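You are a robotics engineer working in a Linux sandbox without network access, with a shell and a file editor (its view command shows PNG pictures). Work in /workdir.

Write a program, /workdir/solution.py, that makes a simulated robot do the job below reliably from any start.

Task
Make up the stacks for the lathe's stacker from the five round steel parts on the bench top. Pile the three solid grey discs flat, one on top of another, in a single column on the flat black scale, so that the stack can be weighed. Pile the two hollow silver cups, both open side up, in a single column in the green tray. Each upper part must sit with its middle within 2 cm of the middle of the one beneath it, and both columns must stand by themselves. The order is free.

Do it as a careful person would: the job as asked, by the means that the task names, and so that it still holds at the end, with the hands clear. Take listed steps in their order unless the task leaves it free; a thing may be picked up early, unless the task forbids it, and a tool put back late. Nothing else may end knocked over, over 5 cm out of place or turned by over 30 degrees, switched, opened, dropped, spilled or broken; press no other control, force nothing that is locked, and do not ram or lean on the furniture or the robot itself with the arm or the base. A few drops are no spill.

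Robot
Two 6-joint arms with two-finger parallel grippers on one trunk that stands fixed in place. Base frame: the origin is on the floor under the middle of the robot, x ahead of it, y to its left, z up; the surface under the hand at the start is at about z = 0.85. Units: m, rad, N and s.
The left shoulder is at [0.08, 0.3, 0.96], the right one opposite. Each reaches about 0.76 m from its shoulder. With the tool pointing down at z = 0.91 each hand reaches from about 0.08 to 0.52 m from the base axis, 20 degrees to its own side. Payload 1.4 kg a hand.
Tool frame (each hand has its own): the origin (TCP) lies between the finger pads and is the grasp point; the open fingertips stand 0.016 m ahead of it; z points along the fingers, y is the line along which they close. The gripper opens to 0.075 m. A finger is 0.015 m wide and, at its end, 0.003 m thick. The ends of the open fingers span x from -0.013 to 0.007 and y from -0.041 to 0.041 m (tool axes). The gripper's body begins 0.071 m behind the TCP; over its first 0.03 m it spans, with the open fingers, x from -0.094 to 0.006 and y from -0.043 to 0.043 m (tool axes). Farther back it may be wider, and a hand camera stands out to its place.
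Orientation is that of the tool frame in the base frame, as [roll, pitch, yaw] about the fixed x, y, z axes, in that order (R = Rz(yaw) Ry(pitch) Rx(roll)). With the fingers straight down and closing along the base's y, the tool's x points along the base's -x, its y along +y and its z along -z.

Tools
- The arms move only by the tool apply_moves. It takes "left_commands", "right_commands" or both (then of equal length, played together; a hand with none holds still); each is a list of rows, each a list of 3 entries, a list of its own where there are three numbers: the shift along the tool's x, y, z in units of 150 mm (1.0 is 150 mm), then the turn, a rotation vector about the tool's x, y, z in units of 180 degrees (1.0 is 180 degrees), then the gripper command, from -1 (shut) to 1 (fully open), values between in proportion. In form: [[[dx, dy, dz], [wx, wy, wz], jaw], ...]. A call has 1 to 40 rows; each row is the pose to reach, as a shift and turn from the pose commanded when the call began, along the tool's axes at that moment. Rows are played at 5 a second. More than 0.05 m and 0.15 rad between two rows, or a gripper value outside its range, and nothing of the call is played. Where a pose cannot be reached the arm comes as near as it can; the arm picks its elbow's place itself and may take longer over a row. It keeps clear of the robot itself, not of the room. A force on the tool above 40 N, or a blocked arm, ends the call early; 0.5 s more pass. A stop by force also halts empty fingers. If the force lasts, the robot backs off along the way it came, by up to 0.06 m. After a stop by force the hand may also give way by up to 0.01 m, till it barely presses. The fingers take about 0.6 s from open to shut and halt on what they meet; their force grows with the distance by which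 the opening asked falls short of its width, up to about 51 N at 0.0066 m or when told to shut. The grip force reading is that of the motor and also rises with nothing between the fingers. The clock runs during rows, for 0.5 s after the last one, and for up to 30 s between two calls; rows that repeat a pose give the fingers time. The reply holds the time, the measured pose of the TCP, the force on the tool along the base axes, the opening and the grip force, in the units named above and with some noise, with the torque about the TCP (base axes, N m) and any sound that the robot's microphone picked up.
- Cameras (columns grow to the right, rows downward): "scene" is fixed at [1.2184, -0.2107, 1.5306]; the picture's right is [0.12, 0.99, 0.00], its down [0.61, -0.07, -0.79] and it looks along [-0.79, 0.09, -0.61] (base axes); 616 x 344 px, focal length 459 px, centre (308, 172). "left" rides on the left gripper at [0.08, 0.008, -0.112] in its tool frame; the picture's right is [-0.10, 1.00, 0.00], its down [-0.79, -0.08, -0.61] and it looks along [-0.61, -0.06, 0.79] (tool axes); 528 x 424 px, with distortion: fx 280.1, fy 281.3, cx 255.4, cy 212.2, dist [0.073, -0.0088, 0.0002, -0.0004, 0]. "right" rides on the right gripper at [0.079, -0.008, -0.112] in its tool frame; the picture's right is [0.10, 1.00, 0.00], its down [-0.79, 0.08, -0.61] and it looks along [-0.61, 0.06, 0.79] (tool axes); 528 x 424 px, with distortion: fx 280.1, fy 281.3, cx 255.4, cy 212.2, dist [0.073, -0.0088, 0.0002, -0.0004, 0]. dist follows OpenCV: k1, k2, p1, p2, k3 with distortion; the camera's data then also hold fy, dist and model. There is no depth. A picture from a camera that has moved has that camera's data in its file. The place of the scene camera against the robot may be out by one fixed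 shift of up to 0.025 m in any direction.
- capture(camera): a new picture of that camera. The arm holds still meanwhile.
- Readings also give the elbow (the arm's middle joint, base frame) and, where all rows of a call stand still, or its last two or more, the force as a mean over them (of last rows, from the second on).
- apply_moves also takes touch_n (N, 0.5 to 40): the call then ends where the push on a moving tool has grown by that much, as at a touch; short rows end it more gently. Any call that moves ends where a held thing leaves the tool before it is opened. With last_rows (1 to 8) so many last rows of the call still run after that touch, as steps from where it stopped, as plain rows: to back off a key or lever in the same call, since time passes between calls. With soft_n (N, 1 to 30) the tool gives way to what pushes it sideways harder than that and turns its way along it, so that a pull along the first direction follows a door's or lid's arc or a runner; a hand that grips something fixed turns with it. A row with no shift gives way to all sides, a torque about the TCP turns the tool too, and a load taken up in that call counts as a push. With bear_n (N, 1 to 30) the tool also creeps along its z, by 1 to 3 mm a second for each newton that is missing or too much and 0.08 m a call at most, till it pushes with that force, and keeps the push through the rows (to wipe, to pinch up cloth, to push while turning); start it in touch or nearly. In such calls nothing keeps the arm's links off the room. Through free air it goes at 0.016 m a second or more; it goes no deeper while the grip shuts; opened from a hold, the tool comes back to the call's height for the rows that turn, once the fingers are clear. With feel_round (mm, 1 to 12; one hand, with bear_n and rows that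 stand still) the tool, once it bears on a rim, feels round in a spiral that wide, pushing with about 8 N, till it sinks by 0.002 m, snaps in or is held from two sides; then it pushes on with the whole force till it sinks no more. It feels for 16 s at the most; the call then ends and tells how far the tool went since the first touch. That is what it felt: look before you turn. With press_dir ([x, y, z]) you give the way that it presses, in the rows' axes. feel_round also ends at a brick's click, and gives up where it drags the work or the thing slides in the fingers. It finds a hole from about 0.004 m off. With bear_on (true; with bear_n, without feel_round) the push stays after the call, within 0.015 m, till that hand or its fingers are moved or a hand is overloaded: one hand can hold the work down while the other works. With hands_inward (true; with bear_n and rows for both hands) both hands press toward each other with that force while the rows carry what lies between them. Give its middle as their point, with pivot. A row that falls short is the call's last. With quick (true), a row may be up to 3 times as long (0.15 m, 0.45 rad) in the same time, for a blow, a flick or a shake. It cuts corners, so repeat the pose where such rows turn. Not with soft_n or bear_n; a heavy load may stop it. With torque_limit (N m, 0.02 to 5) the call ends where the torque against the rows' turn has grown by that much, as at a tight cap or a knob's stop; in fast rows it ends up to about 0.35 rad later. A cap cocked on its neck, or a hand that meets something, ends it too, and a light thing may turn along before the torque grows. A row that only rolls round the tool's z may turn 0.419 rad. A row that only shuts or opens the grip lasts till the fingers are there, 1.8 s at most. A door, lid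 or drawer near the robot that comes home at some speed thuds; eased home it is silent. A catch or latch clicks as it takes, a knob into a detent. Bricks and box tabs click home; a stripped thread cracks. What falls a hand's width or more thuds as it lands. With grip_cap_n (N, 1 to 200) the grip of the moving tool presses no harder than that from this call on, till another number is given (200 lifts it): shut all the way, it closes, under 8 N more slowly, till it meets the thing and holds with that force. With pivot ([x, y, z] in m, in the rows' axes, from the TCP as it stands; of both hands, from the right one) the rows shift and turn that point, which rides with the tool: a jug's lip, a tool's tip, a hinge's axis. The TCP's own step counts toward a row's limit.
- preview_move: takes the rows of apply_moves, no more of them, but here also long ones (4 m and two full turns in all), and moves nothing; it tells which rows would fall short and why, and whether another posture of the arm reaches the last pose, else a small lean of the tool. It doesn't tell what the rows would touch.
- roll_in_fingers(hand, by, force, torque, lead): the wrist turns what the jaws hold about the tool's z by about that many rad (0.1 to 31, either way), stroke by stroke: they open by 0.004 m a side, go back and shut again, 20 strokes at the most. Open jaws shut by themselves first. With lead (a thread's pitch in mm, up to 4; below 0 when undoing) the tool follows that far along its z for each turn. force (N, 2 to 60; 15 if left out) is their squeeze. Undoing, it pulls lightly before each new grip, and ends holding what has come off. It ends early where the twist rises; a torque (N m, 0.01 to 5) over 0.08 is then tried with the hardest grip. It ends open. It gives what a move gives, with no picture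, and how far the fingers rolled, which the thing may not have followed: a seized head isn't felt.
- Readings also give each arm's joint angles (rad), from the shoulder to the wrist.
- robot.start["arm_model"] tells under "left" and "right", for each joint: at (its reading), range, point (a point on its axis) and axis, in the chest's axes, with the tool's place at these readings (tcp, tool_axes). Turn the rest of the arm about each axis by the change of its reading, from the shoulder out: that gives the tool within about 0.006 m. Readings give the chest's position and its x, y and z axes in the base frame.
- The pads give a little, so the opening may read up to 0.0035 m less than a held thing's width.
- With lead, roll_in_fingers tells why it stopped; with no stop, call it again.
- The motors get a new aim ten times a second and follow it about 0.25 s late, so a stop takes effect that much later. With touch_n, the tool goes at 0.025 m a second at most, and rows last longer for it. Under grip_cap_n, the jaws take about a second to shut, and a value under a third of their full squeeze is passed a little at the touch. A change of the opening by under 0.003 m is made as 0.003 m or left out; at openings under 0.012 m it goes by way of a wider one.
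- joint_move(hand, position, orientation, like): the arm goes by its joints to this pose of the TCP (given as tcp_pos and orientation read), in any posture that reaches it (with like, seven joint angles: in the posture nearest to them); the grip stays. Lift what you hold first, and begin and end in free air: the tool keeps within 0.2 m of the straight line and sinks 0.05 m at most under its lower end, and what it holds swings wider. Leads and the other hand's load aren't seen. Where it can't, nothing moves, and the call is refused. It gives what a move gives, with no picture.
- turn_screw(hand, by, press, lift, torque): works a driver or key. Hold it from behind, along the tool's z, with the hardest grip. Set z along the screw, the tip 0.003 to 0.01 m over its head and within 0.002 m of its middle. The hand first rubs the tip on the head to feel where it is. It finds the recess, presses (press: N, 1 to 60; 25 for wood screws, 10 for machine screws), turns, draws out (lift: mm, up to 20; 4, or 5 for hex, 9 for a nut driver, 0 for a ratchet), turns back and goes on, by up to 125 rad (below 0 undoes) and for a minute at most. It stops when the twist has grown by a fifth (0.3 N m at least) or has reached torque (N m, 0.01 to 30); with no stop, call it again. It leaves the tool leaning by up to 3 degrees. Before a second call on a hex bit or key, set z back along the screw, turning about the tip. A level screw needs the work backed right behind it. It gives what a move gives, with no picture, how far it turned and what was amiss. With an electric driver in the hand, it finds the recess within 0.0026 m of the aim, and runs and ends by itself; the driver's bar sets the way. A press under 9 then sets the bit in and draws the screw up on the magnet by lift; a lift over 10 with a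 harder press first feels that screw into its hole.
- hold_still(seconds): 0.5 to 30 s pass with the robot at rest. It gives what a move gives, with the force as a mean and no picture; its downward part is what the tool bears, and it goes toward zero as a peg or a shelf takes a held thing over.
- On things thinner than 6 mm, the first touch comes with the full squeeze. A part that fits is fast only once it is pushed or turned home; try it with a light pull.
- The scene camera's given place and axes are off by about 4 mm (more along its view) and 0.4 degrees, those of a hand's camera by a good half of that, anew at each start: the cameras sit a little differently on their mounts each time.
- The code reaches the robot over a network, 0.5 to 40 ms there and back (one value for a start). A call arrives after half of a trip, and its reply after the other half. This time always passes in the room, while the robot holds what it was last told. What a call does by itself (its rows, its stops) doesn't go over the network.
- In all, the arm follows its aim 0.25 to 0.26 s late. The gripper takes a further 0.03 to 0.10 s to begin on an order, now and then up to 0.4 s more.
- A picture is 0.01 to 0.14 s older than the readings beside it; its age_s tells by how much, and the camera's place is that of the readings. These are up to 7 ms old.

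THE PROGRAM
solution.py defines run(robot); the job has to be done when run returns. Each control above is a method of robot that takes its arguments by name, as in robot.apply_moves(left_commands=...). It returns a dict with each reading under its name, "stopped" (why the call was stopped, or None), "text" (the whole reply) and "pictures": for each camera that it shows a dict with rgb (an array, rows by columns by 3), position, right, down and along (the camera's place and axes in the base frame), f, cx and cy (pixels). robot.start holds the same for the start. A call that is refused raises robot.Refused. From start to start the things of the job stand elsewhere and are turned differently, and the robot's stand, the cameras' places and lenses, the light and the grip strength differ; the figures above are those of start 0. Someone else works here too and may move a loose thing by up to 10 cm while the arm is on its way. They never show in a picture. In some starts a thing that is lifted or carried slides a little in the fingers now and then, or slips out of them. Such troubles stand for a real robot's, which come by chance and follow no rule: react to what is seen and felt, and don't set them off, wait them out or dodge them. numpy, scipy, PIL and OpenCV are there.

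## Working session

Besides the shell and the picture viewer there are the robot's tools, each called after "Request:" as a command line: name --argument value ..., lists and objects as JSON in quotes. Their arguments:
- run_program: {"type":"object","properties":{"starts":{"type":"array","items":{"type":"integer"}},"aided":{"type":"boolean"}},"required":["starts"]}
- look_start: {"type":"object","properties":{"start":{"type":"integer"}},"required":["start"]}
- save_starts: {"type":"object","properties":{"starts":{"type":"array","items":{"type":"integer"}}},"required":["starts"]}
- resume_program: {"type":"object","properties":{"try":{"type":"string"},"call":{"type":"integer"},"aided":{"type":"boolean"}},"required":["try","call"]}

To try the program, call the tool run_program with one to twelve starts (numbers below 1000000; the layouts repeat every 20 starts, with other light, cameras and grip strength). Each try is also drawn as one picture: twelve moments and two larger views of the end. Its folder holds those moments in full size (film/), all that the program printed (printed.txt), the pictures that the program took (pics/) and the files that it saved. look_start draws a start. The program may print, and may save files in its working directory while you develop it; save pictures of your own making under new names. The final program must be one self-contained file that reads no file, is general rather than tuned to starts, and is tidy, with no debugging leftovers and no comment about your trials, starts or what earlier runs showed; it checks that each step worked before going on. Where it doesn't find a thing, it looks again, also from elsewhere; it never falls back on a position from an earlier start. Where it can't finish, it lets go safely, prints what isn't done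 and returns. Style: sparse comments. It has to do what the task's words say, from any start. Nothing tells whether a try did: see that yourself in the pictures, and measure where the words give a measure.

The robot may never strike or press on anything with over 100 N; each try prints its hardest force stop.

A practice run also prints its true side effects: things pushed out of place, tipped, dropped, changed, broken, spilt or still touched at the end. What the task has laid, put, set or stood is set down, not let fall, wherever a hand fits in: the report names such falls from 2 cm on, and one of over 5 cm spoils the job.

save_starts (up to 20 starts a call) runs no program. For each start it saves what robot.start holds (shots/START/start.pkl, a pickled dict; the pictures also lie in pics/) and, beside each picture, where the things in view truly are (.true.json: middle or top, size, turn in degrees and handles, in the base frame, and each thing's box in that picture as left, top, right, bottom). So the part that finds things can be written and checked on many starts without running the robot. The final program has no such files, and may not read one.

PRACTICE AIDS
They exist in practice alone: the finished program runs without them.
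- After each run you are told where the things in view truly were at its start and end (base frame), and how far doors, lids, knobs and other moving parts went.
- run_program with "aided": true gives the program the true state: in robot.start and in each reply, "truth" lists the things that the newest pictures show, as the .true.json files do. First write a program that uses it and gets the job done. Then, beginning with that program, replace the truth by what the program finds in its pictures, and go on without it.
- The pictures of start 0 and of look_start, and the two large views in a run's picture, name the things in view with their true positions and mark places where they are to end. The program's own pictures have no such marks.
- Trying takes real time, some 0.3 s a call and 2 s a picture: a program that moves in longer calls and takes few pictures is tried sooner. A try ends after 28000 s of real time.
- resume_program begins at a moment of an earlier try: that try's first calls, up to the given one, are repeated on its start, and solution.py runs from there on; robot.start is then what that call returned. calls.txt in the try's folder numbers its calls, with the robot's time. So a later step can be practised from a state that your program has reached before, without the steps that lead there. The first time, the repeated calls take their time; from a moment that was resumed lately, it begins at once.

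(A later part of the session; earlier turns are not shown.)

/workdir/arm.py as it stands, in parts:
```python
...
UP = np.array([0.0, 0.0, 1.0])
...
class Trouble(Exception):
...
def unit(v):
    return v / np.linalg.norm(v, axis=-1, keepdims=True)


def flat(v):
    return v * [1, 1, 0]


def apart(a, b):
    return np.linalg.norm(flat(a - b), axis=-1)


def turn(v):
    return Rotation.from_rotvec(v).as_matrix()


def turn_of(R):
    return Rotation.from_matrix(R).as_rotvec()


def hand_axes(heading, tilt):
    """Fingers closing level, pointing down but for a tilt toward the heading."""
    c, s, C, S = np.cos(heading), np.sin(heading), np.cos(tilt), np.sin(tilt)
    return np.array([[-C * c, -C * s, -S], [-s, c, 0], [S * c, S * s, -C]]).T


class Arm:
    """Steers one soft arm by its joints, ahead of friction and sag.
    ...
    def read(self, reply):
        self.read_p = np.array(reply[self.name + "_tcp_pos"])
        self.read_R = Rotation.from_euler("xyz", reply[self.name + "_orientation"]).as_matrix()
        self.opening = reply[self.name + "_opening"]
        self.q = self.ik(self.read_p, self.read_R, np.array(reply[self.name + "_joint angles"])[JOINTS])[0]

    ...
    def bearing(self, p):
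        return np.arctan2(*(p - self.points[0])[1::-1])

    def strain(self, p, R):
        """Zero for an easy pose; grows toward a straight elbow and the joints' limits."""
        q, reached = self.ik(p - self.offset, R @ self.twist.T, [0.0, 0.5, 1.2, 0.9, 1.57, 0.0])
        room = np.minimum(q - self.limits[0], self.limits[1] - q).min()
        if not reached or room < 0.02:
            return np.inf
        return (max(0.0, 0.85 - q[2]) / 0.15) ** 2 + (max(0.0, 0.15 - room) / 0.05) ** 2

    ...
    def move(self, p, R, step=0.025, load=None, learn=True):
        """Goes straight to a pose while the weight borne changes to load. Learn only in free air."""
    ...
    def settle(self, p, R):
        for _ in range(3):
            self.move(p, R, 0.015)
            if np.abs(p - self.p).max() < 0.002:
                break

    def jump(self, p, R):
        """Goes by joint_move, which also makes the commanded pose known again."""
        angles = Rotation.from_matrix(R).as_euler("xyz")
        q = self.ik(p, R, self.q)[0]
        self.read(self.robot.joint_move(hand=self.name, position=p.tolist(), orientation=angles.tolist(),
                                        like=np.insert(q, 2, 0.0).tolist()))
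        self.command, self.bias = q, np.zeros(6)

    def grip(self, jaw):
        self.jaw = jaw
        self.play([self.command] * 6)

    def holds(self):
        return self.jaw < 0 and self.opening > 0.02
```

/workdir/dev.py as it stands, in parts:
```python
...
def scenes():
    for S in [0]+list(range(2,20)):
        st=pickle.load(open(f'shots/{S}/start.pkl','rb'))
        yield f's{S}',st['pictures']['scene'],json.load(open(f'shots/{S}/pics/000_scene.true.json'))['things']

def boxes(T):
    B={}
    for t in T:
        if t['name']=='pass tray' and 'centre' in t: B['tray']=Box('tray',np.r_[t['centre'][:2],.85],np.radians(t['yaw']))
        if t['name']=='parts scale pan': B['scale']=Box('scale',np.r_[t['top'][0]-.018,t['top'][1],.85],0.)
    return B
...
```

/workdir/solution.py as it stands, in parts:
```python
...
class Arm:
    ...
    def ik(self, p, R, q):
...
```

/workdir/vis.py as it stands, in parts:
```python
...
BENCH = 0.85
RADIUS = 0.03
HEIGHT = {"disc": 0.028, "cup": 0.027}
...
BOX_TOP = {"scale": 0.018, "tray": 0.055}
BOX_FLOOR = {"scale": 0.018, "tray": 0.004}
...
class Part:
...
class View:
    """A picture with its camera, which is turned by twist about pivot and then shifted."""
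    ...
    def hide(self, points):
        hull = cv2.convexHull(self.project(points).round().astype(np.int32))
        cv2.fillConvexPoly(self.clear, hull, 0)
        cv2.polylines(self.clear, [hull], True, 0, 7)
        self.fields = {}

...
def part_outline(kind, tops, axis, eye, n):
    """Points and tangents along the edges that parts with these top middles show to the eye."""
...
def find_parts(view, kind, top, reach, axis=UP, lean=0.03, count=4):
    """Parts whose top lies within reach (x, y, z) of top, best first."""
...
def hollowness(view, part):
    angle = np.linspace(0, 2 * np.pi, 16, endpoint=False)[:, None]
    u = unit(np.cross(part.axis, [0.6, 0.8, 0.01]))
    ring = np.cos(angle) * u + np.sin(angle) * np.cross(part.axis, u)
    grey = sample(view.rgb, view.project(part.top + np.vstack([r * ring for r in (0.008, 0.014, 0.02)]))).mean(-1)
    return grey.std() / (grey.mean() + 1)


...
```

```bash
cd /workdir && cat > job.py <<'E'
from vis import *

COUNT = {"cup": 2, "disc": 3}
WEIGHT = {"cup": 2.8, "disc": 6.1}
HAND = {"cup": "right", "disc": "left"}
BOX_OF = {"cup": "tray", "disc": "scale"}
CLEAR_MATCH = {"cup": 0.33, "disc": 0.42, "tray": 0.3, "scale": 0.35}
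SWEEP = {"cup": [(0.45, -0.05), (0.66, -0.08), (0.68, -0.26), (0.45, -0.24), (0.45, -0.44), (0.66, -0.46), (0.5, 0.12)],
         "disc": [(0.45, 0.22), (0.66, 0.2), (0.68, 0.38), (0.45, 0.42), (0.45, 0.02), (0.64, 0.02), (0.45, -0.15)]}
# Outer edges of the open hand and its camera, in tool axes.
HAND_EDGES = [[(0.007, 0.041, 0.016), (0.005, 0.047, -0.015), (0.0, 0.066, -0.071)],
              [(-0.013, 0.041, 0.016), (-0.025, 0.047, -0.015), (-0.094, 0.066, -0.071)],
              [(0.0, 0.02, -0.075), (0.03, 0.005, -0.115), (0.095, 0.015, -0.107)]]
HAND_POINTS = np.vstack([np.linspace(a, b, 8) * [1, side, 1] for side in (-1, 1)
                         for edge in HAND_EDGES for a, b in zip(edge, edge[1:])])
GRIP_DEPTH = 0.003


class Job:
    def __init__(self, robot):
        self.robot = robot
        self.arms = {name: Arm(robot, name) for name in ("left", "right")}
        self.columns = {kind: [] for kind in COUNT}
        self.boxes, self.loose, self.hints, self.vacant = {}, [], [], []
        self.shift = np.zeros(3)

    # Seeing

    def picture(self, arm):
        picture = self.robot.capture(camera=arm.name)["pictures"][arm.name]
        return View(picture, arm.offset, arm.read_p, arm.R @ arm.read_R.T)

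    def spot(self, view, part, reach, lean=0.03):
        seen = find_parts(view, part.kind, part.top, reach, part.axis, lean, 6)[0]
        return seen if seen.score > CLEAR_MATCH[part.kind] else None

    def floor(self, point):
        return BENCH + max([BOX_FLOOR[box.kind] for box in self.boxes.values() if box.outside(point) < 0], default=0)

    def survey(self):
        for arm in self.arms.values():
            self.park(arm)
        view = View(self.robot.capture(camera="scene")["pictures"]["scene"], self.shift)
        middle, reach = np.array([0.55, 0.0, BENCH]), (0.27, 0.62, 0.002)
        for kind in BOX_TOP:
            box = find_box(view, kind, middle, reach, np.radians(np.arange(0, 180, 6)))
            if box and box.score > 0.5:
                self.boxes[kind] = box
        stacked = [part.top for column in self.columns.values() for part in column]
        self.loose = []
        for part in find_parts(view, "disc", middle + HEIGHT["disc"] * UP, reach, lean=0.01, count=16):
            ray = (part.top - view.eye) / (part.top - view.eye)[2]
            if part.score > 0.38 and all(apart(top, part.top + ray * (top - part.top)[2]) > 0.055 for top in stacked):
                part.kind = "cup" if hollowness(view, part) > 0.11 else "disc"
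                part.top += ray * (self.floor(part.top) - BENCH)
                self.loose.append(part)

    def rebase(self, by):
        """Shifts all that the scene camera gave, to agree with a hand camera."""
        self.shift = self.shift + flat(by)
        for part in self.loose:
            part.top = part.top + flat(by)
        for box in self.boxes.values():
            box.foot = box.foot + flat(by)

    def calibrate(self, arm, part):
        """A part that lies flat shows how far the hand's readings are off. Gives the part as it then stands."""
        level = self.floor(part.top) + HEIGHT[part.kind]
        if part.axis[2] < np.cos(0.16):
            return part
        fix = turn(np.cross(part.axis, UP))
        top = arm.p + fix @ (part.top - arm.p)
        arm.twist = arm.read_R.T @ fix @ arm.R
        if abs(level - top[2]) < 0.018:
            arm.offset = arm.offset + (level - top[2]) * UP
            top[2] = level
        return Part(part.kind, top, UP, part.score)

    def look_at(self, arm, point):
        heading = arm.bearing(point)
        ahead = np.array([np.cos(heading), np.sin(heading), 0])
        poses = [(point + 0.12 * UP - back * ahead, hand_axes(heading, tilt))
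                 for back in (0.08, 0.13, 0.2) for tilt in np.radians([14, 22, 30, 38])]
        p, R = next((pose for pose in poses if arm.strain(*pose) < 1), poses[-1])
        arm.move(p, R, 0.035)
        return self.picture(arm)

    def in_column(self, part):
        column = self.columns[part.kind]
        return bool(column) and apart(part.top, column[-1].top) < 0.04 and part.top[2] < column[-1].top[2] + 0.014

    def loose_near(self, arm, kind, point):
        view = self.look_at(arm, point)
        parts = [part for part in find_parts(view, kind, point, (0.11, 0.11, 0.03), lean=0.06, count=10)
                 if part.score > CLEAR_MATCH[kind] and not self.in_column(part)
                 and (hollowness(view, part) > 0.12) == (kind == "cup")]
        return min(parts, key=lambda part: apart(part.top, point), default=None)

    def places_to_look(self, arm, kind):
        while self.hints:
            yield self.hints.pop()
        self.survey()
        likely = [part for part in self.loose if part.kind == kind][:COUNT[kind] - len(self.columns[kind])]
        likely.sort(key=lambda part: apart(part.top, arm.points[0]))
        yield from (part.top for part in likely)
        yield from (np.array([x, y, BENCH + HEIGHT[kind]]) for x, y in SWEEP[kind])

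    def find_loose(self, arm, kind):
        for point in self.places_to_look(arm, kind):
            part = self.loose_near(arm, kind, point)
            if part and apart(part.top, point) > 0.05:
                part = self.loose_near(arm, kind, part.top)
            if part:
                return part
        return None

    def find_container(self, arm, kind):
        """Looks for the scale or tray with the hand camera, where the scene camera did not show it."""
        for x, y in SWEEP[kind]:
            point = np.array([x, y, BENCH])
            box = find_box(self.look_at(arm, point + 0.1 * UP), BOX_OF[kind], point, (0.13, 0.13, 0.01),
                           np.radians(np.arange(0, 180, 4)))
            if box and box.score > 0.55:
                self.boxes[box.kind] = box
                return
        raise Trouble(f"the {BOX_OF[kind]} is not to be seen")

    # Planning

    def obstacles(self, points, own):
        """For each thing around, how far the points lie beside it, and its top. The hand works at own."""
        parts = self.loose + [column[-1] for column in self.columns.values() if column]
        for part in parts:
            if apart(part.top, own) > 0.045:
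                yield apart(points, part.top) - RADIUS, part.top[2]
        for box in self.boxes.values():
            beside = box.outside(points)
            if box.kind == "tray" and box.outside(own) < 0:
                beside = np.abs(beside - 0.015) - 0.018
            yield beside, BENCH + BOX_TOP[box.kind] - (0.006 if box.kind == "scale" else 0)

    def clearance(self, p, R):
        points = p + HAND_POINTS @ R.T
        gap = points[:, 2].min() - BENCH + 0.006
        for beside, top in self.obstacles(points, p):
            above = points[:, 2] - top
            outside = np.hypot(np.maximum(beside, 0), np.maximum(above, 0))
            gap = min(gap, (outside + np.minimum(np.maximum(beside, above), 0)).min())
        return gap

    def best_heading(self, arm, p, tilt):
        """The cost and the axes of the best way to hold the hand at p with this tilt."""
        options = []
        for swing in np.radians(np.arange(-90, 91, 15)):
            R = hand_axes(arm.bearing(p) + swing, tilt)
            options.append(((max(0.0, 0.016 - self.clearance(p, R)) / 0.004) ** 2 + (swing / 0.6) ** 2, R))
        best = (np.inf, hand_axes(arm.bearing(p), tilt))
        for cost, R in sorted(options, key=lambda option: option[0]):
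            if cost < best[0]:
                best = min(best, (cost + arm.strain(p + 0.045 * UP, R), R), key=lambda option: option[0])
        return best

    def base(self, kind):
        """The middle of the face on which the next part is to stand."""
        if self.columns[kind]:
            return self.columns[kind][-1].top
        box = self.boxes[BOX_OF[kind]]
        return flat(box.foot) + (BENCH + BOX_FLOOR[box.kind]) * UP

    def plan(self, arm, part):
        """The hand's axes for the grasp. The part stays level, so one tilt has to suit both ends of its way."""
        grasp = part.top - GRIP_DEPTH * UP
        release = self.base(part.kind) + (HEIGHT[part.kind] - GRIP_DEPTH) * UP
        options = []
        for tilt in np.radians(np.arange(6, 60, 4)):
            cost, R = self.best_heading(arm, grasp, tilt)
            options.append((cost + self.best_heading(arm, release, tilt)[0] + ((tilt - 0.4) / 0.4) ** 2, R))
        cost, R = min(options, key=lambda option: option[0])
        if not np.isfinite(cost):
            raise Trouble(f"a {part.kind} is out of reach")
        return R

    def reachable(self, arm, p, R):
        """p, drawn toward the shoulder as far as the arm needs."""
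        inward = unit(flat(arm.points[0] - p))
        return next((p + d * inward for d in np.arange(0, 0.06, 0.005) if arm.strain(p + d * inward, R) < 6), p)

    # Acting

    def rise(self, arm, height):
        if arm.p[2] < height - 0.01:
            arm.move(self.reachable(arm, flat(arm.p) + height * UP, arm.R), arm.R, 0.02)

    def park(self, arm):
        home = np.array([0.24, 0.32 if arm.name == "left" else -0.32, 1.04])
        if np.linalg.norm(arm.read_p - home) > 0.03:
            self.rise(arm, 0.98)
            arm.move(home, hand_axes(0, 0.25), 0.035, learn=False)
            arm.jump(home, hand_axes(0, 0.25))

    def grasp(self, arm, part):
        """Closes the fingers on the part, steering by the hand camera. Gives the part as last seen."""
        mapped = min(self.loose, key=lambda other: apart(other.top, part.top), default=None)
        if mapped and apart(mapped.top, part.top) < 0.045:
            self.rebase(part.top - mapped.top)
        part = self.calibrate(arm, part)
        R = self.plan(arm, part)
        for height, tolerance in ((0.042, 0.006), (0.0, 0.004)):
            for _ in range(4):
                aim = part.top + (height - GRIP_DEPTH) * UP
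                if height:
                    arm.settle(aim, R)
                else:
                    arm.move(aim, R, 0.01, learn=False)
                seen = self.spot(self.picture(arm), part, (0.025, 0.025, 0.015))
                if not seen or (not height and apart(seen.top, part.top) > 0.012):
                    self.hints.append(part.top)
                    raise Trouble(f"the {part.kind} has moved")
                part = self.calibrate(arm, seen)
                error = np.abs((part.top + (height - GRIP_DEPTH) * UP - arm.p) @ arm.R)
                if error[1] < tolerance and error.max() < 1.6 * tolerance:
                    break
            else:
                raise Trouble(f"the fingers do not get round the {part.kind}")
        self.hints.append(part.top)
        arm.grip(-1.0)
        if abs(arm.opening - 2 * RADIUS) > 0.007:
            arm.grip(1.0)
            raise Trouble(f"the grip on the {part.kind} is wrong")
        self.loose = [other for other in self.loose if apart(other.top, part.top) > 0.045]
        if all(box.outside(part.top) > RADIUS for box in self.boxes.values()):
            self.vacant.append(flat(part.top) + BENCH * UP)
        return part

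    def carry(self, arm, grip, base):
        """Brings the held part to just above base, no higher than the things on the way ask. Gives the hand's axes."""
        hang = HEIGHT[grip.kind] - (arm.R @ grip.top)[2]
        R = self.best_heading(arm, base + hang * UP, np.arctan2(-grip.axis[0], -grip.axis[2]))[1]
        line = np.linspace(arm.p, base, 12)
        tops = [top for beside, top in self.obstacles(line, base) if beside.min() < 0.12]
        low = max(tops + [BENCH + 0.02]) + 0.022 + hang
        high = max(low, base[2] + 0.035 + hang)
        goal = flat(base - R @ grip.top) + high * UP
        share = 1 - 0.11 / max(apart(goal, arm.p), 0.11)
        self.rise(arm, low if share > 0.3 else high)
        if share > 0.3 and high > low + 0.01:
            between = turn(share * turn_of(R @ arm.R.T)) @ arm.R
            arm.move(self.reachable(arm, flat(arm.p + share * (goal - arm.p)) + high * UP, between), between)
        arm.move(self.reachable(arm, goal, R), R)
        return R

    def measure_grip(self, arm, view, grip):
        """Where the held part sits now, in tool axes. Blanks it out of the view."""
        held = Part(grip.kind, arm.p + arm.R @ grip.top, arm.R @ grip.axis)
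        held = self.spot(view, held, (0.012, 0.012, 0.012), 0.1) or held
        view.hide(part_outline(held.kind, held.top, held.axis, view.eye, 24)[0])
        return Part(grip.kind, (held.top - arm.p) @ arm.R, held.axis @ arm.R)

    def measure_base(self, view, kind):
        column, box = self.columns[kind], self.boxes[BOX_OF[kind]]
        if column:
            top = self.spot(view, column[-1], (0.035, 0.035, 0.008)) or self.spot(view, column[-1], (0.11, 0.11, 0.008))
            if not top:
                raise Trouble(f"the {kind} column is not where it stood")
            column[-1] = Part(kind, top.top, UP)
        else:
            seen = find_box(view, box.kind, flat(box.foot) + BENCH * UP, (0.06, 0.06, 0.006),
                            box.yaw + np.radians([-4, 0, 4]))
            if not seen or seen.score < CLEAR_MATCH[box.kind]:
                raise Trouble(f"the {box.kind} is not where it stood")
            self.rebase(seen.foot - box.foot)
        return self.base(kind)

    def set_down(self, arm, grip, base, R):
        """Lowers the held part until base bears it, and lets go."""
        goal = base + HEIGHT[grip.kind] * UP - R @ grip.top
        arm.settle(goal + 0.016 * UP, R)
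        arm.move(goal + 0.003 * UP, R, 0.005, learn=False)
        for load in (0.0, -1.3, -2.6, -3.9):
            height = arm.p[2]
            arm.move(arm.p, arm.R, load=load, learn=False)
            if load and height - arm.p[2] < 0.002:
                break
        if abs(arm.p[2] - goal[2]) > 0.016:
            raise Trouble(f"the {grip.kind} does not come to rest at the right height")
        arm.move(arm.p, arm.R, load=0.0, learn=False)
        arm.grip(1.0)
        self.held = None
        arm.move(arm.p + 0.035 * UP, arm.R, 0.012, learn=False)

    def stack(self, arm, part):
        kind, column = part.kind, self.columns[part.kind]
        part = self.grasp(arm, part)
        self.held = grip = Part(kind, (part.top - arm.p) @ arm.R * [1, 0, 1], part.axis @ arm.R)
        arm.move(arm.p + 0.015 * UP, arm.R, 0.005, WEIGHT[kind], learn=False)
        base = self.base(kind)
        for _ in range(3):
            R = self.carry(arm, grip, base)
            view = self.picture(arm)
            self.held = grip = self.measure_grip(arm, view, grip)
            base = self.measure_base(view, kind)
            if apart(base, arm.p + arm.R @ grip.top) < 0.02 and (arm.R @ grip.axis)[2] > np.cos(0.06):
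                break
        self.set_down(arm, grip, base, R)
        expected = Part(kind, base + HEIGHT[kind] * UP, UP)
        self.hints = [expected.top]
        top = self.inspect(arm, expected)
        if not top:
            raise Trouble(f"the {kind} does not sit as it should")
        self.hints = []
        column.append(top)

    def inspect(self, arm, part):
        """The part as the hand camera sees it, if it still stands flat in its place."""
        seen = self.spot(self.look_at(arm, part.top - 0.03 * UP), part, (0.03, 0.03, 0.012))
        if seen and np.abs(seen.top - part.top).max() < 0.014 and seen.axis[2] > np.cos(0.14):
            return Part(part.kind, seen.top, UP)
        return None

    def audit(self, arm, kind):
        column = self.columns[kind]
        if column and not self.inspect(arm, column[-1]):
            self.hints.append(column.pop().top)

    def recover(self, arm, kind):
        """Ends with the hand open, empty and raised; a part still held goes back onto the bench."""
        grip, self.held = self.held, None
        if grip and arm.holds():
            arm.move(arm.p + 0.01 * UP, arm.R, 0.005, WEIGHT[kind], learn=False)
            self.hints.append(self.vacant[-1] + HEIGHT[kind] * UP)
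            self.set_down(arm, grip, self.vacant[-1], self.carry(arm, grip, self.vacant[-1]))
        elif grip:
            self.hints.append(flat(arm.p) + (self.floor(arm.p) + HEIGHT[kind]) * UP)
        arm.load = 0.0
        if arm.jaw < 1:
            arm.grip(1.0)
        self.rise(arm, 0.98)
        if grip:
            self.audit(arm, kind)

    def build(self, kind):
        arm, column = self.arms[HAND[kind]], self.columns[kind]
        self.hints, self.held = [], None
        for _ in range(COUNT[kind] + 8):
            if len(column) == COUNT[kind]:
                break
            try:
                part = self.find_loose(arm, kind)
                if not part:
                    break
                if BOX_OF[kind] not in self.boxes:
                    self.find_container(arm, kind)
                    self.hints.append(part.top)
                    continue
                self.stack(arm, part)
            except Trouble as trouble:
                print(f"Trying again: {trouble}")
                self.recover(arm, kind)
        self.park(arm)

    def work(self):
        for arm in self.arms.values():
            arm.move(arm.p + 0.09 * UP, arm.R, 0.02, learn=False)
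            self.park(arm)
        for _ in range(3):
            for kind in COUNT:
                self.build(kind)
            for kind in COUNT:
                self.audit(self.arms[HAND[kind]], kind)
                self.park(self.arms[HAND[kind]])
            if not self.missing():
                break

    def missing(self):
        return [f"{COUNT[kind] - len(column)} {kind}(s) not stacked on the {BOX_OF[kind]}"
                for kind, column in self.columns.items() if len(column) < COUNT[kind]]


def run(robot):
    job = Job(robot)
    job.work()
    print("Not done: " + "; ".join(job.missing()) if job.missing() else "Both columns stand.")
E
cat > trace.py <<'E'


import pickle, traceback, time
_LOG = []
def _wrap(cls, name, fmt):
    f = getattr(cls, name)
    def g(self, *a, **k):
        r = f(self, *a, **k)
        t = fmt(self, r, *a, **k)
        if t: print(t)
        return r
    setattr(cls, name, g)
_r = lambda v, n=3: np.round(v, n).tolist()
_P = lambda p: p and f"{p.kind} {_r(p.top)} tilt {np.degrees(np.arccos(min(1, p.axis[2]))):.0f} s{p.score:.2f}"
_wrap(Arm, 'move', lambda s, r, p, R, *a, **k: f"     mv {s.name[0]} {_r(p)} err {_r((s.p-p)*1000, 0)} rot {np.degrees(np.linalg.norm(turn_of(R.T@s.R))):.0f} load {s.load} q2 {s.q[2]:.2f}")
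_wrap(Job, 'spot', lambda s, r, v, p, reach, *a: f"   spot {_P(r)} d {r and _r((r.top-p.top)*1000, 0)}")
_wrap(Job, 'loose_near', lambda s, r, arm, k, p: f"  near {_r(p)}: {_P(r)}")
_wrap(Job, 'survey', lambda s, r: f" survey {[(p.kind, _r(p.top[:2], 2), round(p.score, 2)) for p in s.loose]} {[(b.kind, _r(b.foot[:2]), round(b.score, 2)) for b in s.boxes.values()]}")
_wrap(Job, 'plan', lambda s, r, arm, p: f"  plan tilt {np.degrees(np.arccos(-r[2,2])):.0f} swing {np.degrees(np.arctan2(-r[0,1], r[1,1])-arm.bearing(p.top)):.0f} clear {s.clearance(p.top-.003*UP, r):.3f} twist {_r(np.degrees(turn_of(arm.twist)),1)} dz {arm.offset[2]:.3f}")
_wrap(Job, 'measure_base', lambda s, r, *a: f"   base {_r(r)} shift {_r(s.shift)}")
_wrap(Job, 'measure_grip', lambda s, r, *a: f"   grip {_r(r.top*1000, 0)}")
_wrap(Job, 'stack', lambda s, r, arm, p: f"STACKED {_P(s.columns[p.kind][-1])}")
_fb = find_box
def find_box(view, kind, *a):
    b = _fb(view, kind, *a)
    if np.any(view.dist): print('   box', kind, b and (_r(b.foot), round(b.score, 2)))
    return b
_run = run
class _Robot:
    def __init__(s, robot): s.r = robot; s.start = robot.start; s.Refused = robot.Refused; s.n = 0
    def __getattr__(s, name):
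        def f(**k):
            s.n += 1
            r = getattr(s.r, name)(**k)
            if name == 'capture':
                T = [t for t in r.get('truth', []) if t['name'] in ('steel billet', 'turned bearing cup')]
                print(f"    #{s.n} capture {k['camera']}", [(t['name'][:1], t['centre'], t['tilt']) for t in T] if T else '')
            elif r['stopped']: print(f"#{s.n} t={r['time']} STOP", r['stopped'])
            if name != 'capture': s.last = {k: v for k, v in r.items() if k not in ('truth', 'text', 'pictures')}
            else: _LOG.append((s.n, k['camera'], getattr(s, 'last', None), r))
            return r
        return f
def run(robot):
    import io, contextlib
    out = io.StringIO()
    try:
        with contextlib.redirect_stdout(out): _run(_Robot(robot))
    except Exception: out.write(traceback.format_exc())
    open('trace.txt', 'w').write(out.getvalue())
    pickle.dump((robot.start, _LOG), open('log.pkl', 'wb'))
    print('\n'.join(l[:150] for l in out.getvalue().split('\n') if l[:1] not in ' S' or 'Error' in l))
E
cat > build.py <<'E'
import re,sys
src=[open(f).read() for f in('arm.py','vis.py','job.py')]
body=[re.sub(r'^(from|import) .*\n','',s,flags=re.M).strip('\n') for s in src]
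head='''"""Stacks the two cups in the green tray and the three discs on the scale."""
from dataclasses import dataclass

import cv2
import numpy as np
from scipy.spatial.transform import Rotation

'''
out=head+'\n\n\n'.join(body)+'\n'
if len(sys.argv)>1: out+=open('trace.py').read()
open('solution.py','w').write(out)
E
mv trace.py tracing.py; sed -i 's/trace.py/tracing.py/' build.py; python build.py dev && python -c "import solution" && cat > /tmp/p1.py <<'E'
import sys,time; sys.path.insert(0,'/workdir')
from dev import *
from job import *
for name,p,T in scenes():
    class Rb: start=pickle.load(open(f'shots/{name[1:]}/start.pkl','rb'))
    j=Job(Rb); j.boxes=boxes(T); j.loose=[Part(k,t,UP) for k,t,_ in parts(T)]; line=[]; t0=time.time()
    for kind in COUNT:
        a=j.arms[HAND[kind]]
        for part in sorted([q for q in j.loose if q.kind==kind],key=lambda q:apart(q.top,a.points[0])):
            R=j.plan(a,part); th=np.arccos(-R[2,2]); g=part.top-.003*UP
            c1=j.clearance(g,R); j.loose=[q for q in j.loose if q is not part]
            e=j.base(kind)+(HEIGHT[kind]-.003)*UP; R2=j.best_heading(a,e,th)[1]
            sw=lambda R,p:np.degrees(np.arctan2(-R[0,1],R[1,1])-a.bearing(p))
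            line.append(f'{kind[0]}{np.degrees(th):.0f}({sw(R,g):.0f},{sw(R2,e):.0f}) {c1*1000:.0f}/{j.clearance(e,R2)*1000:.0f}')
            j.columns[kind].append(Part(kind,e+.003*UP,UP))
    print(name,' | '.join(line),round(time.time()-t0,1))
E
python /tmp/p1.py
```

```text
s0 c34(0,0) 12/17 | c46(0,0) 13/20 | d30(0,0) 14/14 | d34(0,0) 14/42 | d50(0,0) 15/71 4.5
s2 c34(0,0) 12/9 | c42(0,0) 13/16 | d30(0,0) 14/14 | d34(-0,0) 14/42 | d38(0,0) 14/70 3.2
s3 c22(0,0) 12/17 | c22(0,0) 12/38 | d22(0,0) 14/14 | d26(0,0) 14/42 | d34(0,0) 14/70 1.7
s4 c22(0,0) 12/17 | c42(0,0) 13/16 | d18(0,0) 14/14 | d30(15,0) 14/42 | d30(0,0) 14/70 1.3
s5 c22(0,0) 12/17 | c38(0,0) 13/26 | d30(0,0) 14/14 | d34(-0,0) 14/42 | d54(0,0) 16/72 2.2
s6 c30(0,0) 12/17 | c38(0,0) 13/26 | d26(0,0) 14/14 | d30(0,0) 14/42 | d38(0,0) 14/70 2.1
s7 c22(0,0) 12/17 | c50(0,-60) 14/16 | d30(0,-0) 14/14 | d34(0,-0) 14/42 | d46(0,-0) 15/71 2.5
s8 c38(-0,-30) 13/11 | c42(0,0) 13/16 | d30(0,-0) 14/14 | d34(0,-0) 14/42 | d38(0,-0) 14/70 2.6
s9 c30(0,0) 12/17 | c42(0,0) 13/16 | d22(0,-0) 14/14 | d26(0,-0) 14/42 | d30(0,-0) 14/70 1.8
s10 c22(0,0) 12/17 | c42(0,0) 13/16 | d30(0,0) 14/14 | d34(0,0) 14/42 | d50(0,0) 15/71 2.2
s11 c22(0,0) 12/17 | c30(0,0) 12/35 | d22(0,0) 14/14 | d26(0,0) 14/42 | d42(0,0) 14/70 2.8
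s12 c26(15,0) 12/17 | c50(0,-30) 14/19 | d22(0,0) 14/14 | d26(0,0) 14/42 | d38(0,0) 14/70 3.0
s13 c22(0,0) 12/17 | c34(0,0) 12/35 | d18(0,0) 14/14 | d22(0,0) 14/42 | d38(0,0) 14/70 2.5
s14 c22(0,0) 12/17 | c42(0,0) 13/16 | d22(0,0) 14/14 | d26(0,0) 14/42 | d50(0,0) 15/71 2.0
s15 c22(0,0) 12/17 | c42(0,0) 13/16 | d42(0,0) 13/14 | d34(0,0) 14/42 | d22(-0,0) 14/70 1.3
s16 c22(0,-0) 12/17 | c38(0,-0) 13/26 | d18(0,0) 14/14 | d22(0,0) 14/42 | d42(0,0) 14/70 1.6
s17 c34(0,0) 12/9 | c42(0,0) 13/16 | d22(-0,0) 14/14 | d26(0,0) 14/42 | d34(0,0) 14/70 2.2
s18 c18(30,-0) 12/17 | c26(45,-0) 12/44 | d18(0,0) 14/14 | d30(0,0) 14/42 | d30(0,0) 14/70 1.4
s19 c22(0,0) 12/17 | c38(0,0) 13/34 | d30(-0,0) 14/14 | d30(0,0) 14/42 | d50(0,0) 15/71 2.2
```

```bash
cd /workdir && cat > /tmp/p2.py <<'E'
import sys,time; sys.path.insert(0,'/workdir')
from dev import *
from job import *
for name,p,T in scenes():
    if name!='s15': continue
    class Rb: start=pickle.load(open(f'shots/{name[1:]}/start.pkl','rb'))
    j=Job(Rb); j.boxes=boxes(T); j.loose=[Part(k,t,UP) for k,t,_ in parts(T)]
    a=j.arms['left']; print(a.points[0],j.boxes,[q.top for q in j.loose])
    g=np.array([.378,.209,.875]); e=j.base('disc')+.025*UP
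    for t in range(6,60,8):
        th=np.radians(t); R=hand_axes(a.bearing(g),th)
        print(t,j.best_heading(a,g,th)[0],j.best_heading(a,e,th)[0],j.clearance(g,R),a.ik(g+.045*UP,R,[0,.5,1.2,.9,1.57,0]))
E
python /tmp/p2.py
```

```text
[0.0599 0.3001 0.9191] {'scale': Box(kind='scale', foot=array([0.48, 0.07, 0.85]), yaw=0.0, score=0.0), 'tray': Box(kind='tray', foot=array([ 0.534, -0.372,  0.85 ]), yaw=np.float64(-2.792526803190927), score=0.0)} [array([0.378, 0.209, 0.878]), array([0.498, 0.211, 0.878]), array([0.521, 0.303, 0.878]), array([ 0.373 , -0.147 ,  0.8765]), array([ 0.631 , -0.079 ,  0.8765])]
6 0.9304747360017408 inf 0.00987492540586661 (array([ 0.2788,  0.3149,  1.6854,  1.0366,  1.5708, -0.0001]), np.True_)
14 1.0690650622486395 0.4008839123523915 0.01006513345315383 (array([ 0.2788,  0.1881,  1.845 ,  0.8642,  1.5707, -0.0002]), np.True_)
22 1.138904300532941 0.3773607510661678 0.010083393024737148 (array([ 0.2788,  0.067 ,  2.0011,  0.6896,  1.5707, -0.0002]), np.True_)
30 1.1085842624246802 0.34704071295790734 0.010863331865031677 (array([ 0.2788, -0.0472,  2.1544,  0.5109,  1.5707, -0.0002]), np.True_)
38 0.834494350532415 0.22987287424140324 0.012345973507414234 (array([ 0.2788, -0.1525,  2.3051,  0.3259,  1.5707, -0.0002]), np.True_)
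46 0.45158462624381346 0.08264367662465166 0.012753631618251276 (array([ 0.2788, -0.2452,  2.4532,  0.1308,  1.5706, -0.0001]), np.True_)
54 0.21781741459939463 0.00028631175775487895 0.012153527522225718 (array([ 0.2787, -0.3191,  2.5983, -0.08  ,  1.5706, -0.0001]), np.True_)
```

Request:
run_program --starts '[20,23]' --aided true

```text
start 20: the program ran to its end; ended at 198 s after 144 calls; force stops 0; side effects: billet a9 is still touched; picture: runs/006_start20/film.png
truly, at the start (base frame, m): steel billet middle [0.572, 0.166, 0.864], turned -173.0 degrees; parts scale pan top [0.548, 0.02, 0.868], turned -90.0 degrees; steel billet middle [0.686, 0.159, 0.864], turned -104.0 degrees; steel billet middle [0.439, 0.261, 0.864], turned -125.0 degrees; turned bearing cup middle [0.499, -0.168, 0.863], turned 110.0 degrees; pass tray top [0.621, -0.403, 0.854], turned -91.0 degrees; turned bearing cup middle [0.673, -0.139, 0.863], turned 62.0 degrees; pass tray middle [0.621, -0.403, 0.877], turned -91.0 degrees; left bench drawer middle [0.582, -0.524, 0.713], slid to 0.0 (shut 0.0, open 0.38); parts scale middle [0.53, 0.02, 0.859], turned -90.0 degrees
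truly, at the end (base frame, m): steel billet middle [0.533, 0.02, 0.882], turned -151.0 degrees; parts scale pan top [0.548, 0.02, 0.868], turned -90.0 degrees; steel billet middle [0.532, 0.02, 0.91], turned 170.0 degrees; steel billet middle [0.65, 0.167, 0.884], turned -104.0 degrees; turned bearing cup middle [0.62, -0.4, 0.867], turned 99.0 degrees; turned bearing cup middle [0.619, -0.4, 0.894], turned 36.0 degrees; parts scale middle [0.53, 0.02, 0.859], turned -90.0 degrees; parts scale tare button middle [0.444, -0.035, 0.869], slid to -0.0 (shut 0.0, open 0.002); pass tray middle [0.621, -0.403, 0.877], turned -91.0 degrees
truly, parts that move: left bench drawer slides from 0 (shut) to 380 (open) mm: 0 at the start, 0 to 0 on the way, 0 at the end; parts scale tare button slides from 0 (shut) to 2 (open) mm: -0 at the start, -0 to -0 on the way, -0 at the end
Trying again: the disc has moved
#143 t=196.1 STOP stopped in row 4 (left hand): the arm was blocked; the commanded pose is now the measured one
Trying again: stopped in row 4 (left hand): the arm was blocked; the commanded pose is now the measured one
#144 t=198.2 STOP stopped in row 5 (left hand): the arm was blocked; the commanded pose is now the measured one
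Traceback (most recent call last):
<run_path>.Trouble: stopped in row 4 (left hand): the arm was blocked; the commanded pose is now the measured one
During handling of the above exception, another exception occurred:
Traceback (most recent call last):
<run_path>.Trouble: stopped in row 5 (left hand): the arm was blocked; the commanded pose is now the measured one

start 23: the program ran to its end; ended at 204 s after 152 calls; force stops 0; side effects: none; picture: runs/006_start23/film.png
truly, at the start (base frame, m): steel billet middle [0.439, 0.274, 0.864], turned -20.0 degrees; parts scale pan top [0.548, 0.12, 0.868], turned -90.0 degrees; steel billet middle [0.636, 0.329, 0.864], turned 169.0 degrees; steel billet middle [0.479, 0.365, 0.864], turned 64.0 degrees; turned bearing cup middle [0.498, -0.028, 0.863], turned 165.0 degrees; pass tray top [0.531, -0.401, 0.854], turned -55.0 degrees; turned bearing cup middle [0.532, -0.142, 0.863], turned -56.0 degrees; pass tray middle [0.531, -0.401, 0.877], turned -55.0 degrees; parts scale tare button middle [0.444, 0.065, 0.869], slid to -0.0 (shut 0.0, open 0.002); parts scale middle [0.53, 0.12, 0.859], turned -90.0 degrees; left bench drawer middle [0.582, -0.424, 0.713], slid to 0.0 (shut 0.0, open 0.38)
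truly, at the end (base frame, m): steel billet middle [0.531, 0.118, 0.882], turned -37.0 degrees; parts scale pan top [0.548, 0.12, 0.868], turned -90.0 degrees; steel billet middle [0.53, 0.116, 0.91], turned 33.0 degrees; steel billet middle [0.528, 0.117, 0.938], turned 145.0 degrees; turned bearing cup middle [0.528, -0.404, 0.867], turned -86.0 degrees; pass tray top [0.531, -0.401, 0.854], turned -55.0 degrees; turned bearing cup middle [0.532, -0.407, 0.894], turned 122.0 degrees; pass tray middle [0.531, -0.401, 0.877], turned -55.0 degrees; parts scale tare button middle [0.444, 0.065, 0.869], slid to -0.0 (shut 0.0, open 0.002); parts scale middle [0.53, 0.12, 0.859], turned -90.0 degrees
truly, parts that move: parts scale tare button slides from 0 (shut) to 2 (open) mm: -0 at the start, -0 to -0 on the way, -0 at the end; left bench drawer slides from 0 (shut) to 380 (open) mm: 0 at the start, 0 to 0 on the way, 0 at the end
Both columns stand.
```

```bash
cd /workdir && cut -c1-210 runs/006_start20/trace.txt | sed -n '1,75p'; echo ...; cut -c1-210 runs/006_start20/trace.txt | grep -n "Trying" ; cut -c1-210 runs/006_start20/trace.txt | tail -85 | head -50
```

```text
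     mv l [0.308, 0.3, 0.975] err [-1.0, 0.0, 1.0] rot 0 load 0.0 q2 1.77
     mv l [0.24, 0.32, 1.04] err [-3.0, -0.0, -2.0] rot 0 load 0.0 q2 1.88
     mv r [0.394, -0.303, 0.974] err [-1.0, 0.0, -2.0] rot 0 load 0.0 q2 1.33
     mv r [0.24, -0.32, 1.04] err [-3.0, 0.0, 2.0] rot 0 load 0.0 q2 1.87
    #7 capture scene [('s', [0.572, 0.166, 0.864], 0), ('s', [0.686, 0.159, 0.864], 0), ('s', [0.439, 0.261, 0.864], 0), ('t', [0.499, -0.168, 0.863], 0), ('t', [0.673, -0.139, 0.863], 0)]
 survey [('disc', [0.55, 0.16], 0.64), ('disc', [0.42, 0.25], 0.64), ('disc', [0.67, 0.15], 0.51), ('cup', [0.66, -0.15], 0.43), ('disc', [0.49, -0.18], 0.43), ('cup', [0.45, -0.07], 0.41)] [('scale', [0.512, 0
     mv r [0.38, -0.114, 1.016] err [-0.0, -0.0, 1.0] rot 0 load 0.0 q2 1.25
    #9 capture right [('s', [0.572, 0.166, 0.864], 0), ('s', [0.686, 0.159, 0.864], 0), ('s', [0.439, 0.261, 0.864], 0), ('t', [0.499, -0.168, 0.863], 0), ('t', [0.673, -0.139, 0.863], 0)]
  near [0.45, -0.073, 0.896]: cup [0.468, -0.182, 0.903] tilt 5 s0.44
     mv r [0.391, -0.204, 1.023] err [4.0, 0.0, 3.0] rot 1 load 0.0 q2 1.35
    #11 capture right [('s', [0.572, 0.166, 0.864], 0), ('s', [0.686, 0.159, 0.864], 0), ('s', [0.439, 0.261, 0.864], 0), ('t', [0.499, -0.168, 0.863], 0), ('t', [0.673, -0.139, 0.863], 0)]
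  near [0.468, -0.182, 0.903]: cup [0.503, -0.177, 0.854] tilt 1 s0.48
  plan tilt 38 swing 0 clear -0.009 twist [1.0, -0.2, -0.3] dz 0.000
     mv r [0.504, -0.18, 0.894] err [-7.0, 1.0, -2.0] rot 0 load 0.0 q2 1.86
     mv r [0.504, -0.18, 0.894] err [-3.0, -2.0, -2.0] rot 1 load 0.0 q2 1.84
     mv r [0.504, -0.18, 0.894] err [1.0, 1.0, 0.0] rot 0 load 0.0 q2 1.84
    #15 capture right [('s', [0.572, 0.166, 0.864], 0), ('s', [0.686, 0.159, 0.864], 0), ('s', [0.439, 0.261, 0.864], 0), ('t', [0.499, -0.168, 0.863], 0), ('t', [0.673, -0.139, 0.863], 0)]
   spot cup [0.5, -0.169, 0.87] tilt 4 s0.53 d [-4.0, 11.0, 15.0]
     mv r [0.501, -0.167, 0.916] err [-1.0, 1.0, -1.0] rot 0 load 0.0 q2 1.73
    #17 capture right [('s', [0.572, 0.166, 0.864], 0), ('s', [0.686, 0.159, 0.864], 0), ('s', [0.439, 0.261, 0.864], 0), ('t', [0.499, -0.168, 0.863], 0), ('t', [0.673, -0.139, 0.863], 0)]
   spot cup [0.499, -0.168, 0.878] tilt 1 s0.50 d [-2.0, -1.0, 1.0]
     mv r [0.499, -0.168, 0.874] err [-1.0, 1.0, -1.0] rot 0 load 0.0 q2 1.83
    #19 capture right [('s', [0.572, 0.166, 0.864], 0), ('s', [0.686, 0.159, 0.864], 0), ('s', [0.439, 0.261, 0.864], 0), ('t', [0.499, -0.168, 0.863], 0), ('t', [0.673, -0.139, 0.863], 0)]
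   spot cup [0.5, -0.168, 0.877] tilt 0 s0.61 d [0.0, -0.0, 0.0]
     mv r [0.499, -0.168, 0.886] err [-2.0, -0.0, -2.0] rot 1 load 2.8 q2 1.81
     mv r [0.497, -0.169, 0.948] err [-2.0, -1.0, -3.0] rot 0 load 2.8 q2 1.65
     mv r [0.622, -0.408, 0.948] err [-1.0, -4.0, 2.0] rot 1 load 2.8 q2 0.77
    #24 capture right [('s', [0.572, 0.166, 0.864], 0), ('s', [0.686, 0.159, 0.864], 0), ('s', [0.439, 0.261, 0.864], 0), ('t', [0.621, -0.416, 0.942], 1), ('t', [0.673, -0.139, 0.863], 0)]
   spot cup [0.622, -0.41, 0.956] tilt 1 s0.59 d [-1.0, 1.0, 0.0]
   grip [-4.0, 1.0, -5.0]
   box tray ([0.621, -0.395, 0.85], 0.52)
   base [0.621, -0.395, 0.854] shift [0.013, 0.014, 0.0]
     mv r [0.621, -0.397, 0.891] err [-1.0, 2.0, -3.0] rot 0 load 2.8 q2 1.07
     mv r [0.621, -0.397, 0.891] err [-1.0, -2.0, -0.0] rot 0 load 2.8 q2 1.06
     mv r [0.621, -0.397, 0.878] err [1.0, 2.0, 4.0] rot 0 load 2.8 q2 1.10
     mv r [0.622, -0.395, 0.881] err [-1.0, 1.0, -6.0] rot 1 load 0.0 q2 1.10
     mv r [0.621, -0.394, 0.875] err [-0.0, 0.0, -0.0] rot 0 load -1.3 q2 1.11
     mv r [0.621, -0.394, 0.875] err [0.0, -0.0, 0.0] rot 0 load 0.0 q2 1.10
     mv r [0.622, -0.394, 0.911] err [3.0, -1.0, 1.0] rot 1 load 0.0 q2 0.99
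     mv r [0.542, -0.382, 0.971] err [3.0, 1.0, -2.0] rot 0 load 0.0 q2 0.74
    #34 capture right [('s', [0.572, 0.166, 0.864], 0), ('s', [0.686, 0.159, 0.864], 0), ('s', [0.439, 0.261, 0.864], 0), ('t', [0.62, -0.4, 0.867], 0), ('t', [0.673, -0.139, 0.863], 0)]
   spot cup [0.622, -0.397, 0.884] tilt 2 s0.66 d [1.0, -2.0, 3.0]
STACKED cup [0.622, -0.397, 0.884] tilt 0 s0.00
     mv r [0.545, -0.38, 0.98] err [1.0, 1.0, 5.0] rot 1 load 0.0 q2 0.64
     mv r [0.24, -0.32, 1.04] err [1.0, -0.0, 1.0] rot 1 load 0.0 q2 1.86
    #38 capture scene [('s', [0.572, 0.166, 0.864], 0), ('s', [0.686, 0.159, 0.864], 0), ('s', [0.439, 0.261, 0.864], 0), ('t', [0.62, -0.4, 0.867], 0), ('t', [0.673, -0.139, 0.863], 0)]
 survey [('disc', [0.57, 0.17], 0.64), ('disc', [0.43, 0.27], 0.64), ('disc', [0.68, 0.16], 0.5), ('cup', [0.67, -0.13], 0.43), ('cup', [0.46, -0.06], 0.41)] [('scale', [0.525, 0.03], 0.82), ('tray', [0.621, -0
     mv r [0.546, -0.169, 0.998] err [-0.0, -1.0, 2.0] rot 0 load 0.0 q2 0.82
    #40 capture right [('s', [0.572, 0.166, 0.864], 0), ('s', [0.686, 0.159, 0.864], 0), ('s', [0.439, 0.261, 0.864], 0), ('t', [0.62, -0.4, 0.867], 0), ('t', [0.673, -0.139, 0.863], 0)]
  near [0.671, -0.135, 0.878]: cup [0.681, -0.139, 0.874] tilt 1 s0.48
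  plan tilt 54 swing 0 clear 0.015 twist [-2.2, -3.7, 2.0] dz 0.008
     mv r [0.68, -0.137, 0.916] err [-1.0, 1.0, -2.0] rot 0 load 0.0 q2 0.95
    #42 capture right [('s', [0.572, 0.166, 0.864], 0), ('s', [0.686, 0.159, 0.864], 0), ('s', [0.439, 0.261, 0.864], 0), ('t', [0.62, -0.4, 0.867], 0), ('t', [0.673, -0.139, 0.863], 0)]
   spot cup [0.676, -0.135, 0.878] tilt 2 s0.55 d [-4.0, 2.0, 1.0]
     mv r [0.676, -0.136, 0.874] err [-1.0, 2.0, 1.0] rot 0 load 0.0 q2 1.14
    #44 capture right [('s', [0.572, 0.166, 0.864], 0), ('s', [0.686, 0.159, 0.864], 0), ('s', [0.439, 0.261, 0.864], 0), ('t', [0.62, -0.4, 0.867], 0), ('t', [0.673, -0.139, 0.863], 0)]
   spot cup [0.676, -0.137, 0.876] tilt 1 s0.44 d [1.0, -1.0, -1.0]
     mv r [0.676, -0.136, 0.891] err [-2.0, -1.0, -8.0] rot 1 load 2.8 q2 1.10
     mv r [0.674, -0.136, 0.953] err [1.0, 0.0, -8.0] rot 1 load 2.8 q2 0.86
     mv r [0.622, -0.397, 0.953] err [-4.0, 2.0, -2.0] rot 0 load 2.8 q2 1.49
    #49 capture right [('s', [0.572, 0.166, 0.864], 0), ('s', [0.686, 0.159, 0.864], 0), ('s', [0.439, 0.261, 0.864], 0), ('t', [0.62, -0.4, 0.867], 0), ('t', [0.615, -0.399, 0.938], 0)]
   spot cup [0.617, -0.394, 0.953] tilt 2 s0.44 d [-1.0, 2.0, 1.0]
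   grip [-1.0, 2.0, -2.0]
   spot cup [0.623, -0.395, 0.88] tilt 0 s0.68 d [1.0, 2.0, -3.0]
   base [0.623, -0.395, 0.88] shift [0.023, 0.01, 0.0]
     mv r [0.624, -0.397, 0.921] err [1.0, -1.0, 4.0] rot 0 load 2.8 q2 1.51
     mv r [0.624, -0.397, 0.921] err [-1.0, -0.0, -1.0] rot 0 load 2.8 q2 1.53
     mv r [0.624, -0.397, 0.908] err [-1.0, 2.0, -0.0] rot 0 load 2.8 q2 1.55
     mv r [0.623, -0.394, 0.908] err [-1.0, 0.0, -3.0] rot 0 load 0.0 q2 1.57
     mv r [0.622, -0.394, 0.905] err [0.0, -0.0, -0.0] rot 0 load -1.3 q2 1.57
     mv r [0.622, -0.394, 0.905] err [0.0, 0.0, 0.0] rot 0 load 0.0 q2 1.57
     mv r [0.623, -0.394, 0.94] err [3.0, -0.0, 4.0] rot 1 load 0.0 q2 1.49
     mv r [0.544, -0.382, 0.997] err [4.0, 0.0, 1.0] rot 1 load 0.0 q2 1.03
    #59 capture right [('s', [0.572, 0.166, 0.864], 0), ('s', [0.686, 0.159, 0.864], 0), ('s', [0.439, 0.261, 0.864], 0), ('t', [0.62, -0.4, 0.867], 0), ('t', [0.619, -0.4, 0.894], 0)]
   spot cup [0.618, -0.395, 0.909] tilt 1 s0.70 d [-5.0, -0.0, 2.0]
...
174:Trying again: the disc has moved
194:Trying again: stopped in row 4 (left hand): the arm was blocked; the commanded pose is now the measured one
    #120 capture scene [('s', [0.533, 0.02, 0.882], 0), ('s', [0.532, 0.02, 0.91], 0), ('s', [0.686, 0.159, 0.864], 0), ('t', [0.62, -0.4, 0.867], 0), ('t', [0.619, -0.4, 0.894], 0)]
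 survey [('disc', [0.69, 0.15], 0.49), ('cup', [0.47, -0.07], 0.41)] [('scale', [0.531, 0.017], 0.84), ('tray', [0.626, -0.408], 0.76)]
     mv l [0.609, 0.169, 0.998] err [-2.0, 2.0, -0.0] rot 0 load 0.0 q2 0.93
    #122 capture left [('s', [0.533, 0.02, 0.882], 0), ('s', [0.532, 0.02, 0.91], 0), ('s', [0.686, 0.159, 0.864], 0), ('t', [0.62, -0.4, 0.867], 0), ('t', [0.619, -0.4, 0.894], 0)]
  near [0.687, 0.15, 0.878]: disc [0.687, 0.152, 0.878] tilt 2 s0.54
  plan tilt 46 swing 0 clear 0.015 twist [0.7, 5.7, -0.6] dz -0.007
     mv l [0.683, 0.151, 0.917] err [4.0, -3.0, 0.0] rot 1 load 0.0 q2 0.94
     mv l [0.683, 0.151, 0.917] err [-5.0, 1.0, -10.0] rot 2 load 0.0 q2 0.98
     mv l [0.683, 0.151, 0.917] err [1.0, -1.0, 2.0] rot 1 load 0.0 q2 0.97
    #126 capture left [('s', [0.533, 0.02, 0.882], 0), ('s', [0.532, 0.02, 0.91], 0), ('s', [0.686, 0.159, 0.864], 0), ('t', [0.62, -0.4, 0.867], 0), ('t', [0.619, -0.4, 0.894], 0)]
   spot disc [0.684, 0.156, 0.888] tilt 1 s0.61 d [1.0, 5.0, 10.0]
     mv l [0.685, 0.156, 0.875] err [-1.0, -1.0, 4.0] rot 0 load 0.0 q2 1.03
    #128 capture left [('s', [0.533, 0.02, 0.882], 0), ('s', [0.532, 0.02, 0.91], 0), ('s', [0.686, 0.159, 0.864], 0), ('t', [0.62, -0.4, 0.867], 0), ('t', [0.619, -0.4, 0.894], 0)]
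   spot disc [0.72, 0.132, 0.883] tilt 5 s0.57 d [36.0, -24.0, 5.0]
Trying again: the disc has moved
     mv l [0.684, 0.155, 0.98] err [2.0, 0.0, 16.0] rot 2 load 0.0 q2 0.49
     mv l [0.607, 0.174, 0.998] err [-7.0, -1.0, -21.0] rot 4 load 0.0 q2 0.92
    #131 capture left [('s', [0.533, 0.02, 0.882], 0), ('s', [0.532, 0.02, 0.91], 0), ('s', [0.686, 0.159, 0.864], 0), ('t', [0.62, -0.4, 0.867], 0), ('t', [0.619, -0.4, 0.894], 0)]
  near [0.685, 0.156, 0.878]: disc [0.673, 0.156, 0.854] tilt 1 s0.57
  plan tilt 54 swing 0 clear -0.006 twist [0.7, 3.9, -0.4] dz -0.016
     mv l [0.675, 0.154, 0.895] err [1.0, 0.0, 10.0] rot 2 load 0.0 q2 1.30
     mv l [0.675, 0.154, 0.895] err [1.0, -2.0, 6.0] rot 1 load 0.0 q2 1.28
     mv l [0.675, 0.154, 0.895] err [-0.0, 2.0, 0.0] rot 0 load 0.0 q2 1.29
    #135 capture left [('s', [0.533, 0.02, 0.882], 0), ('s', [0.532, 0.02, 0.91], 0), ('s', [0.686, 0.159, 0.864], 0), ('t', [0.62, -0.4, 0.867], 0), ('t', [0.619, -0.4, 0.894], 0)]
   spot disc [0.684, 0.156, 0.877] tilt 1 s0.51 d [9.0, 2.0, 21.0]
     mv l [0.683, 0.156, 0.917] err [0.0, 2.0, 0.0] rot 0 load 0.0 q2 1.21
     mv l [0.683, 0.156, 0.917] err [1.0, -1.0, -0.0] rot 0 load 0.0 q2 1.19
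    #138 capture left [('s', [0.533, 0.02, 0.882], 0), ('s', [0.532, 0.02, 0.91], 0), ('s', [0.686, 0.159, 0.864], 0), ('t', [0.62, -0.4, 0.867], 0), ('t', [0.619, -0.4, 0.894], 0)]
   spot disc [0.683, 0.153, 0.878] tilt 1 s0.64 d [-1.0, -3.0, 0.0]
     mv l [0.683, 0.154, 0.875] err [-2.0, 0.0, -2.0] rot 0 load 0.0 q2 1.30
    #140 capture left [('s', [0.533, 0.02, 0.882], 0), ('s', [0.532, 0.02, 0.91], 0), ('s', [0.686, 0.159, 0.864], 0), ('t', [0.62, -0.4, 0.867], 0), ('t', [0.619, -0.4, 0.894], 0)]
   spot disc [0.681, 0.153, 0.878] tilt 1 s0.47 d [-2.0, -1.0, 0.0]
     mv l [0.68, 0.153, 0.886] err [-2.0, 0.0, -6.0] rot 1 load 6.1 q2 1.27
#143 t=196.1 STOP stopped in row 4 (left hand): the arm was blocked; the commanded pose is now the measured one
Trying again: stopped in row 4 (left hand): the arm was blocked; the commanded pose is now the measured one
#144 t=198.2 STOP stopped in row 5 (left hand): the arm was blocked; the commanded pose is now the measured one
Traceback (most recent call last):
  File "solution.py", line 756, in build
    self.stack(arm, part)
    ~~~~~~~~~~^^^^^^^^^^^
  File "solution.py", line 791, in g
    r = f(self, *a, **k)
  File "solution.py", line 699, in stack
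    R = self.carry(arm, grip, base)
  File "solution.py", line 646, in carry
    self.rise(arm, low if share > 0.3 else high)
    ~~~~~~~~~^^^^^^^^^^^^^^^^^^^^^^^^^^^^^^^^^^^
  File "solution.py", line 593, in rise
    arm.move(self.reachable(arm, flat(arm.p) + height * UP, arm.R), arm.R, 0.02)
    ~~~~~~~~^^^^^^^^^^^^^^^^^^^^^^^^^^^^^^^^^^^^^^^^^^^^^^^^^^^^^^^^^^^^^^^^^^^^
```

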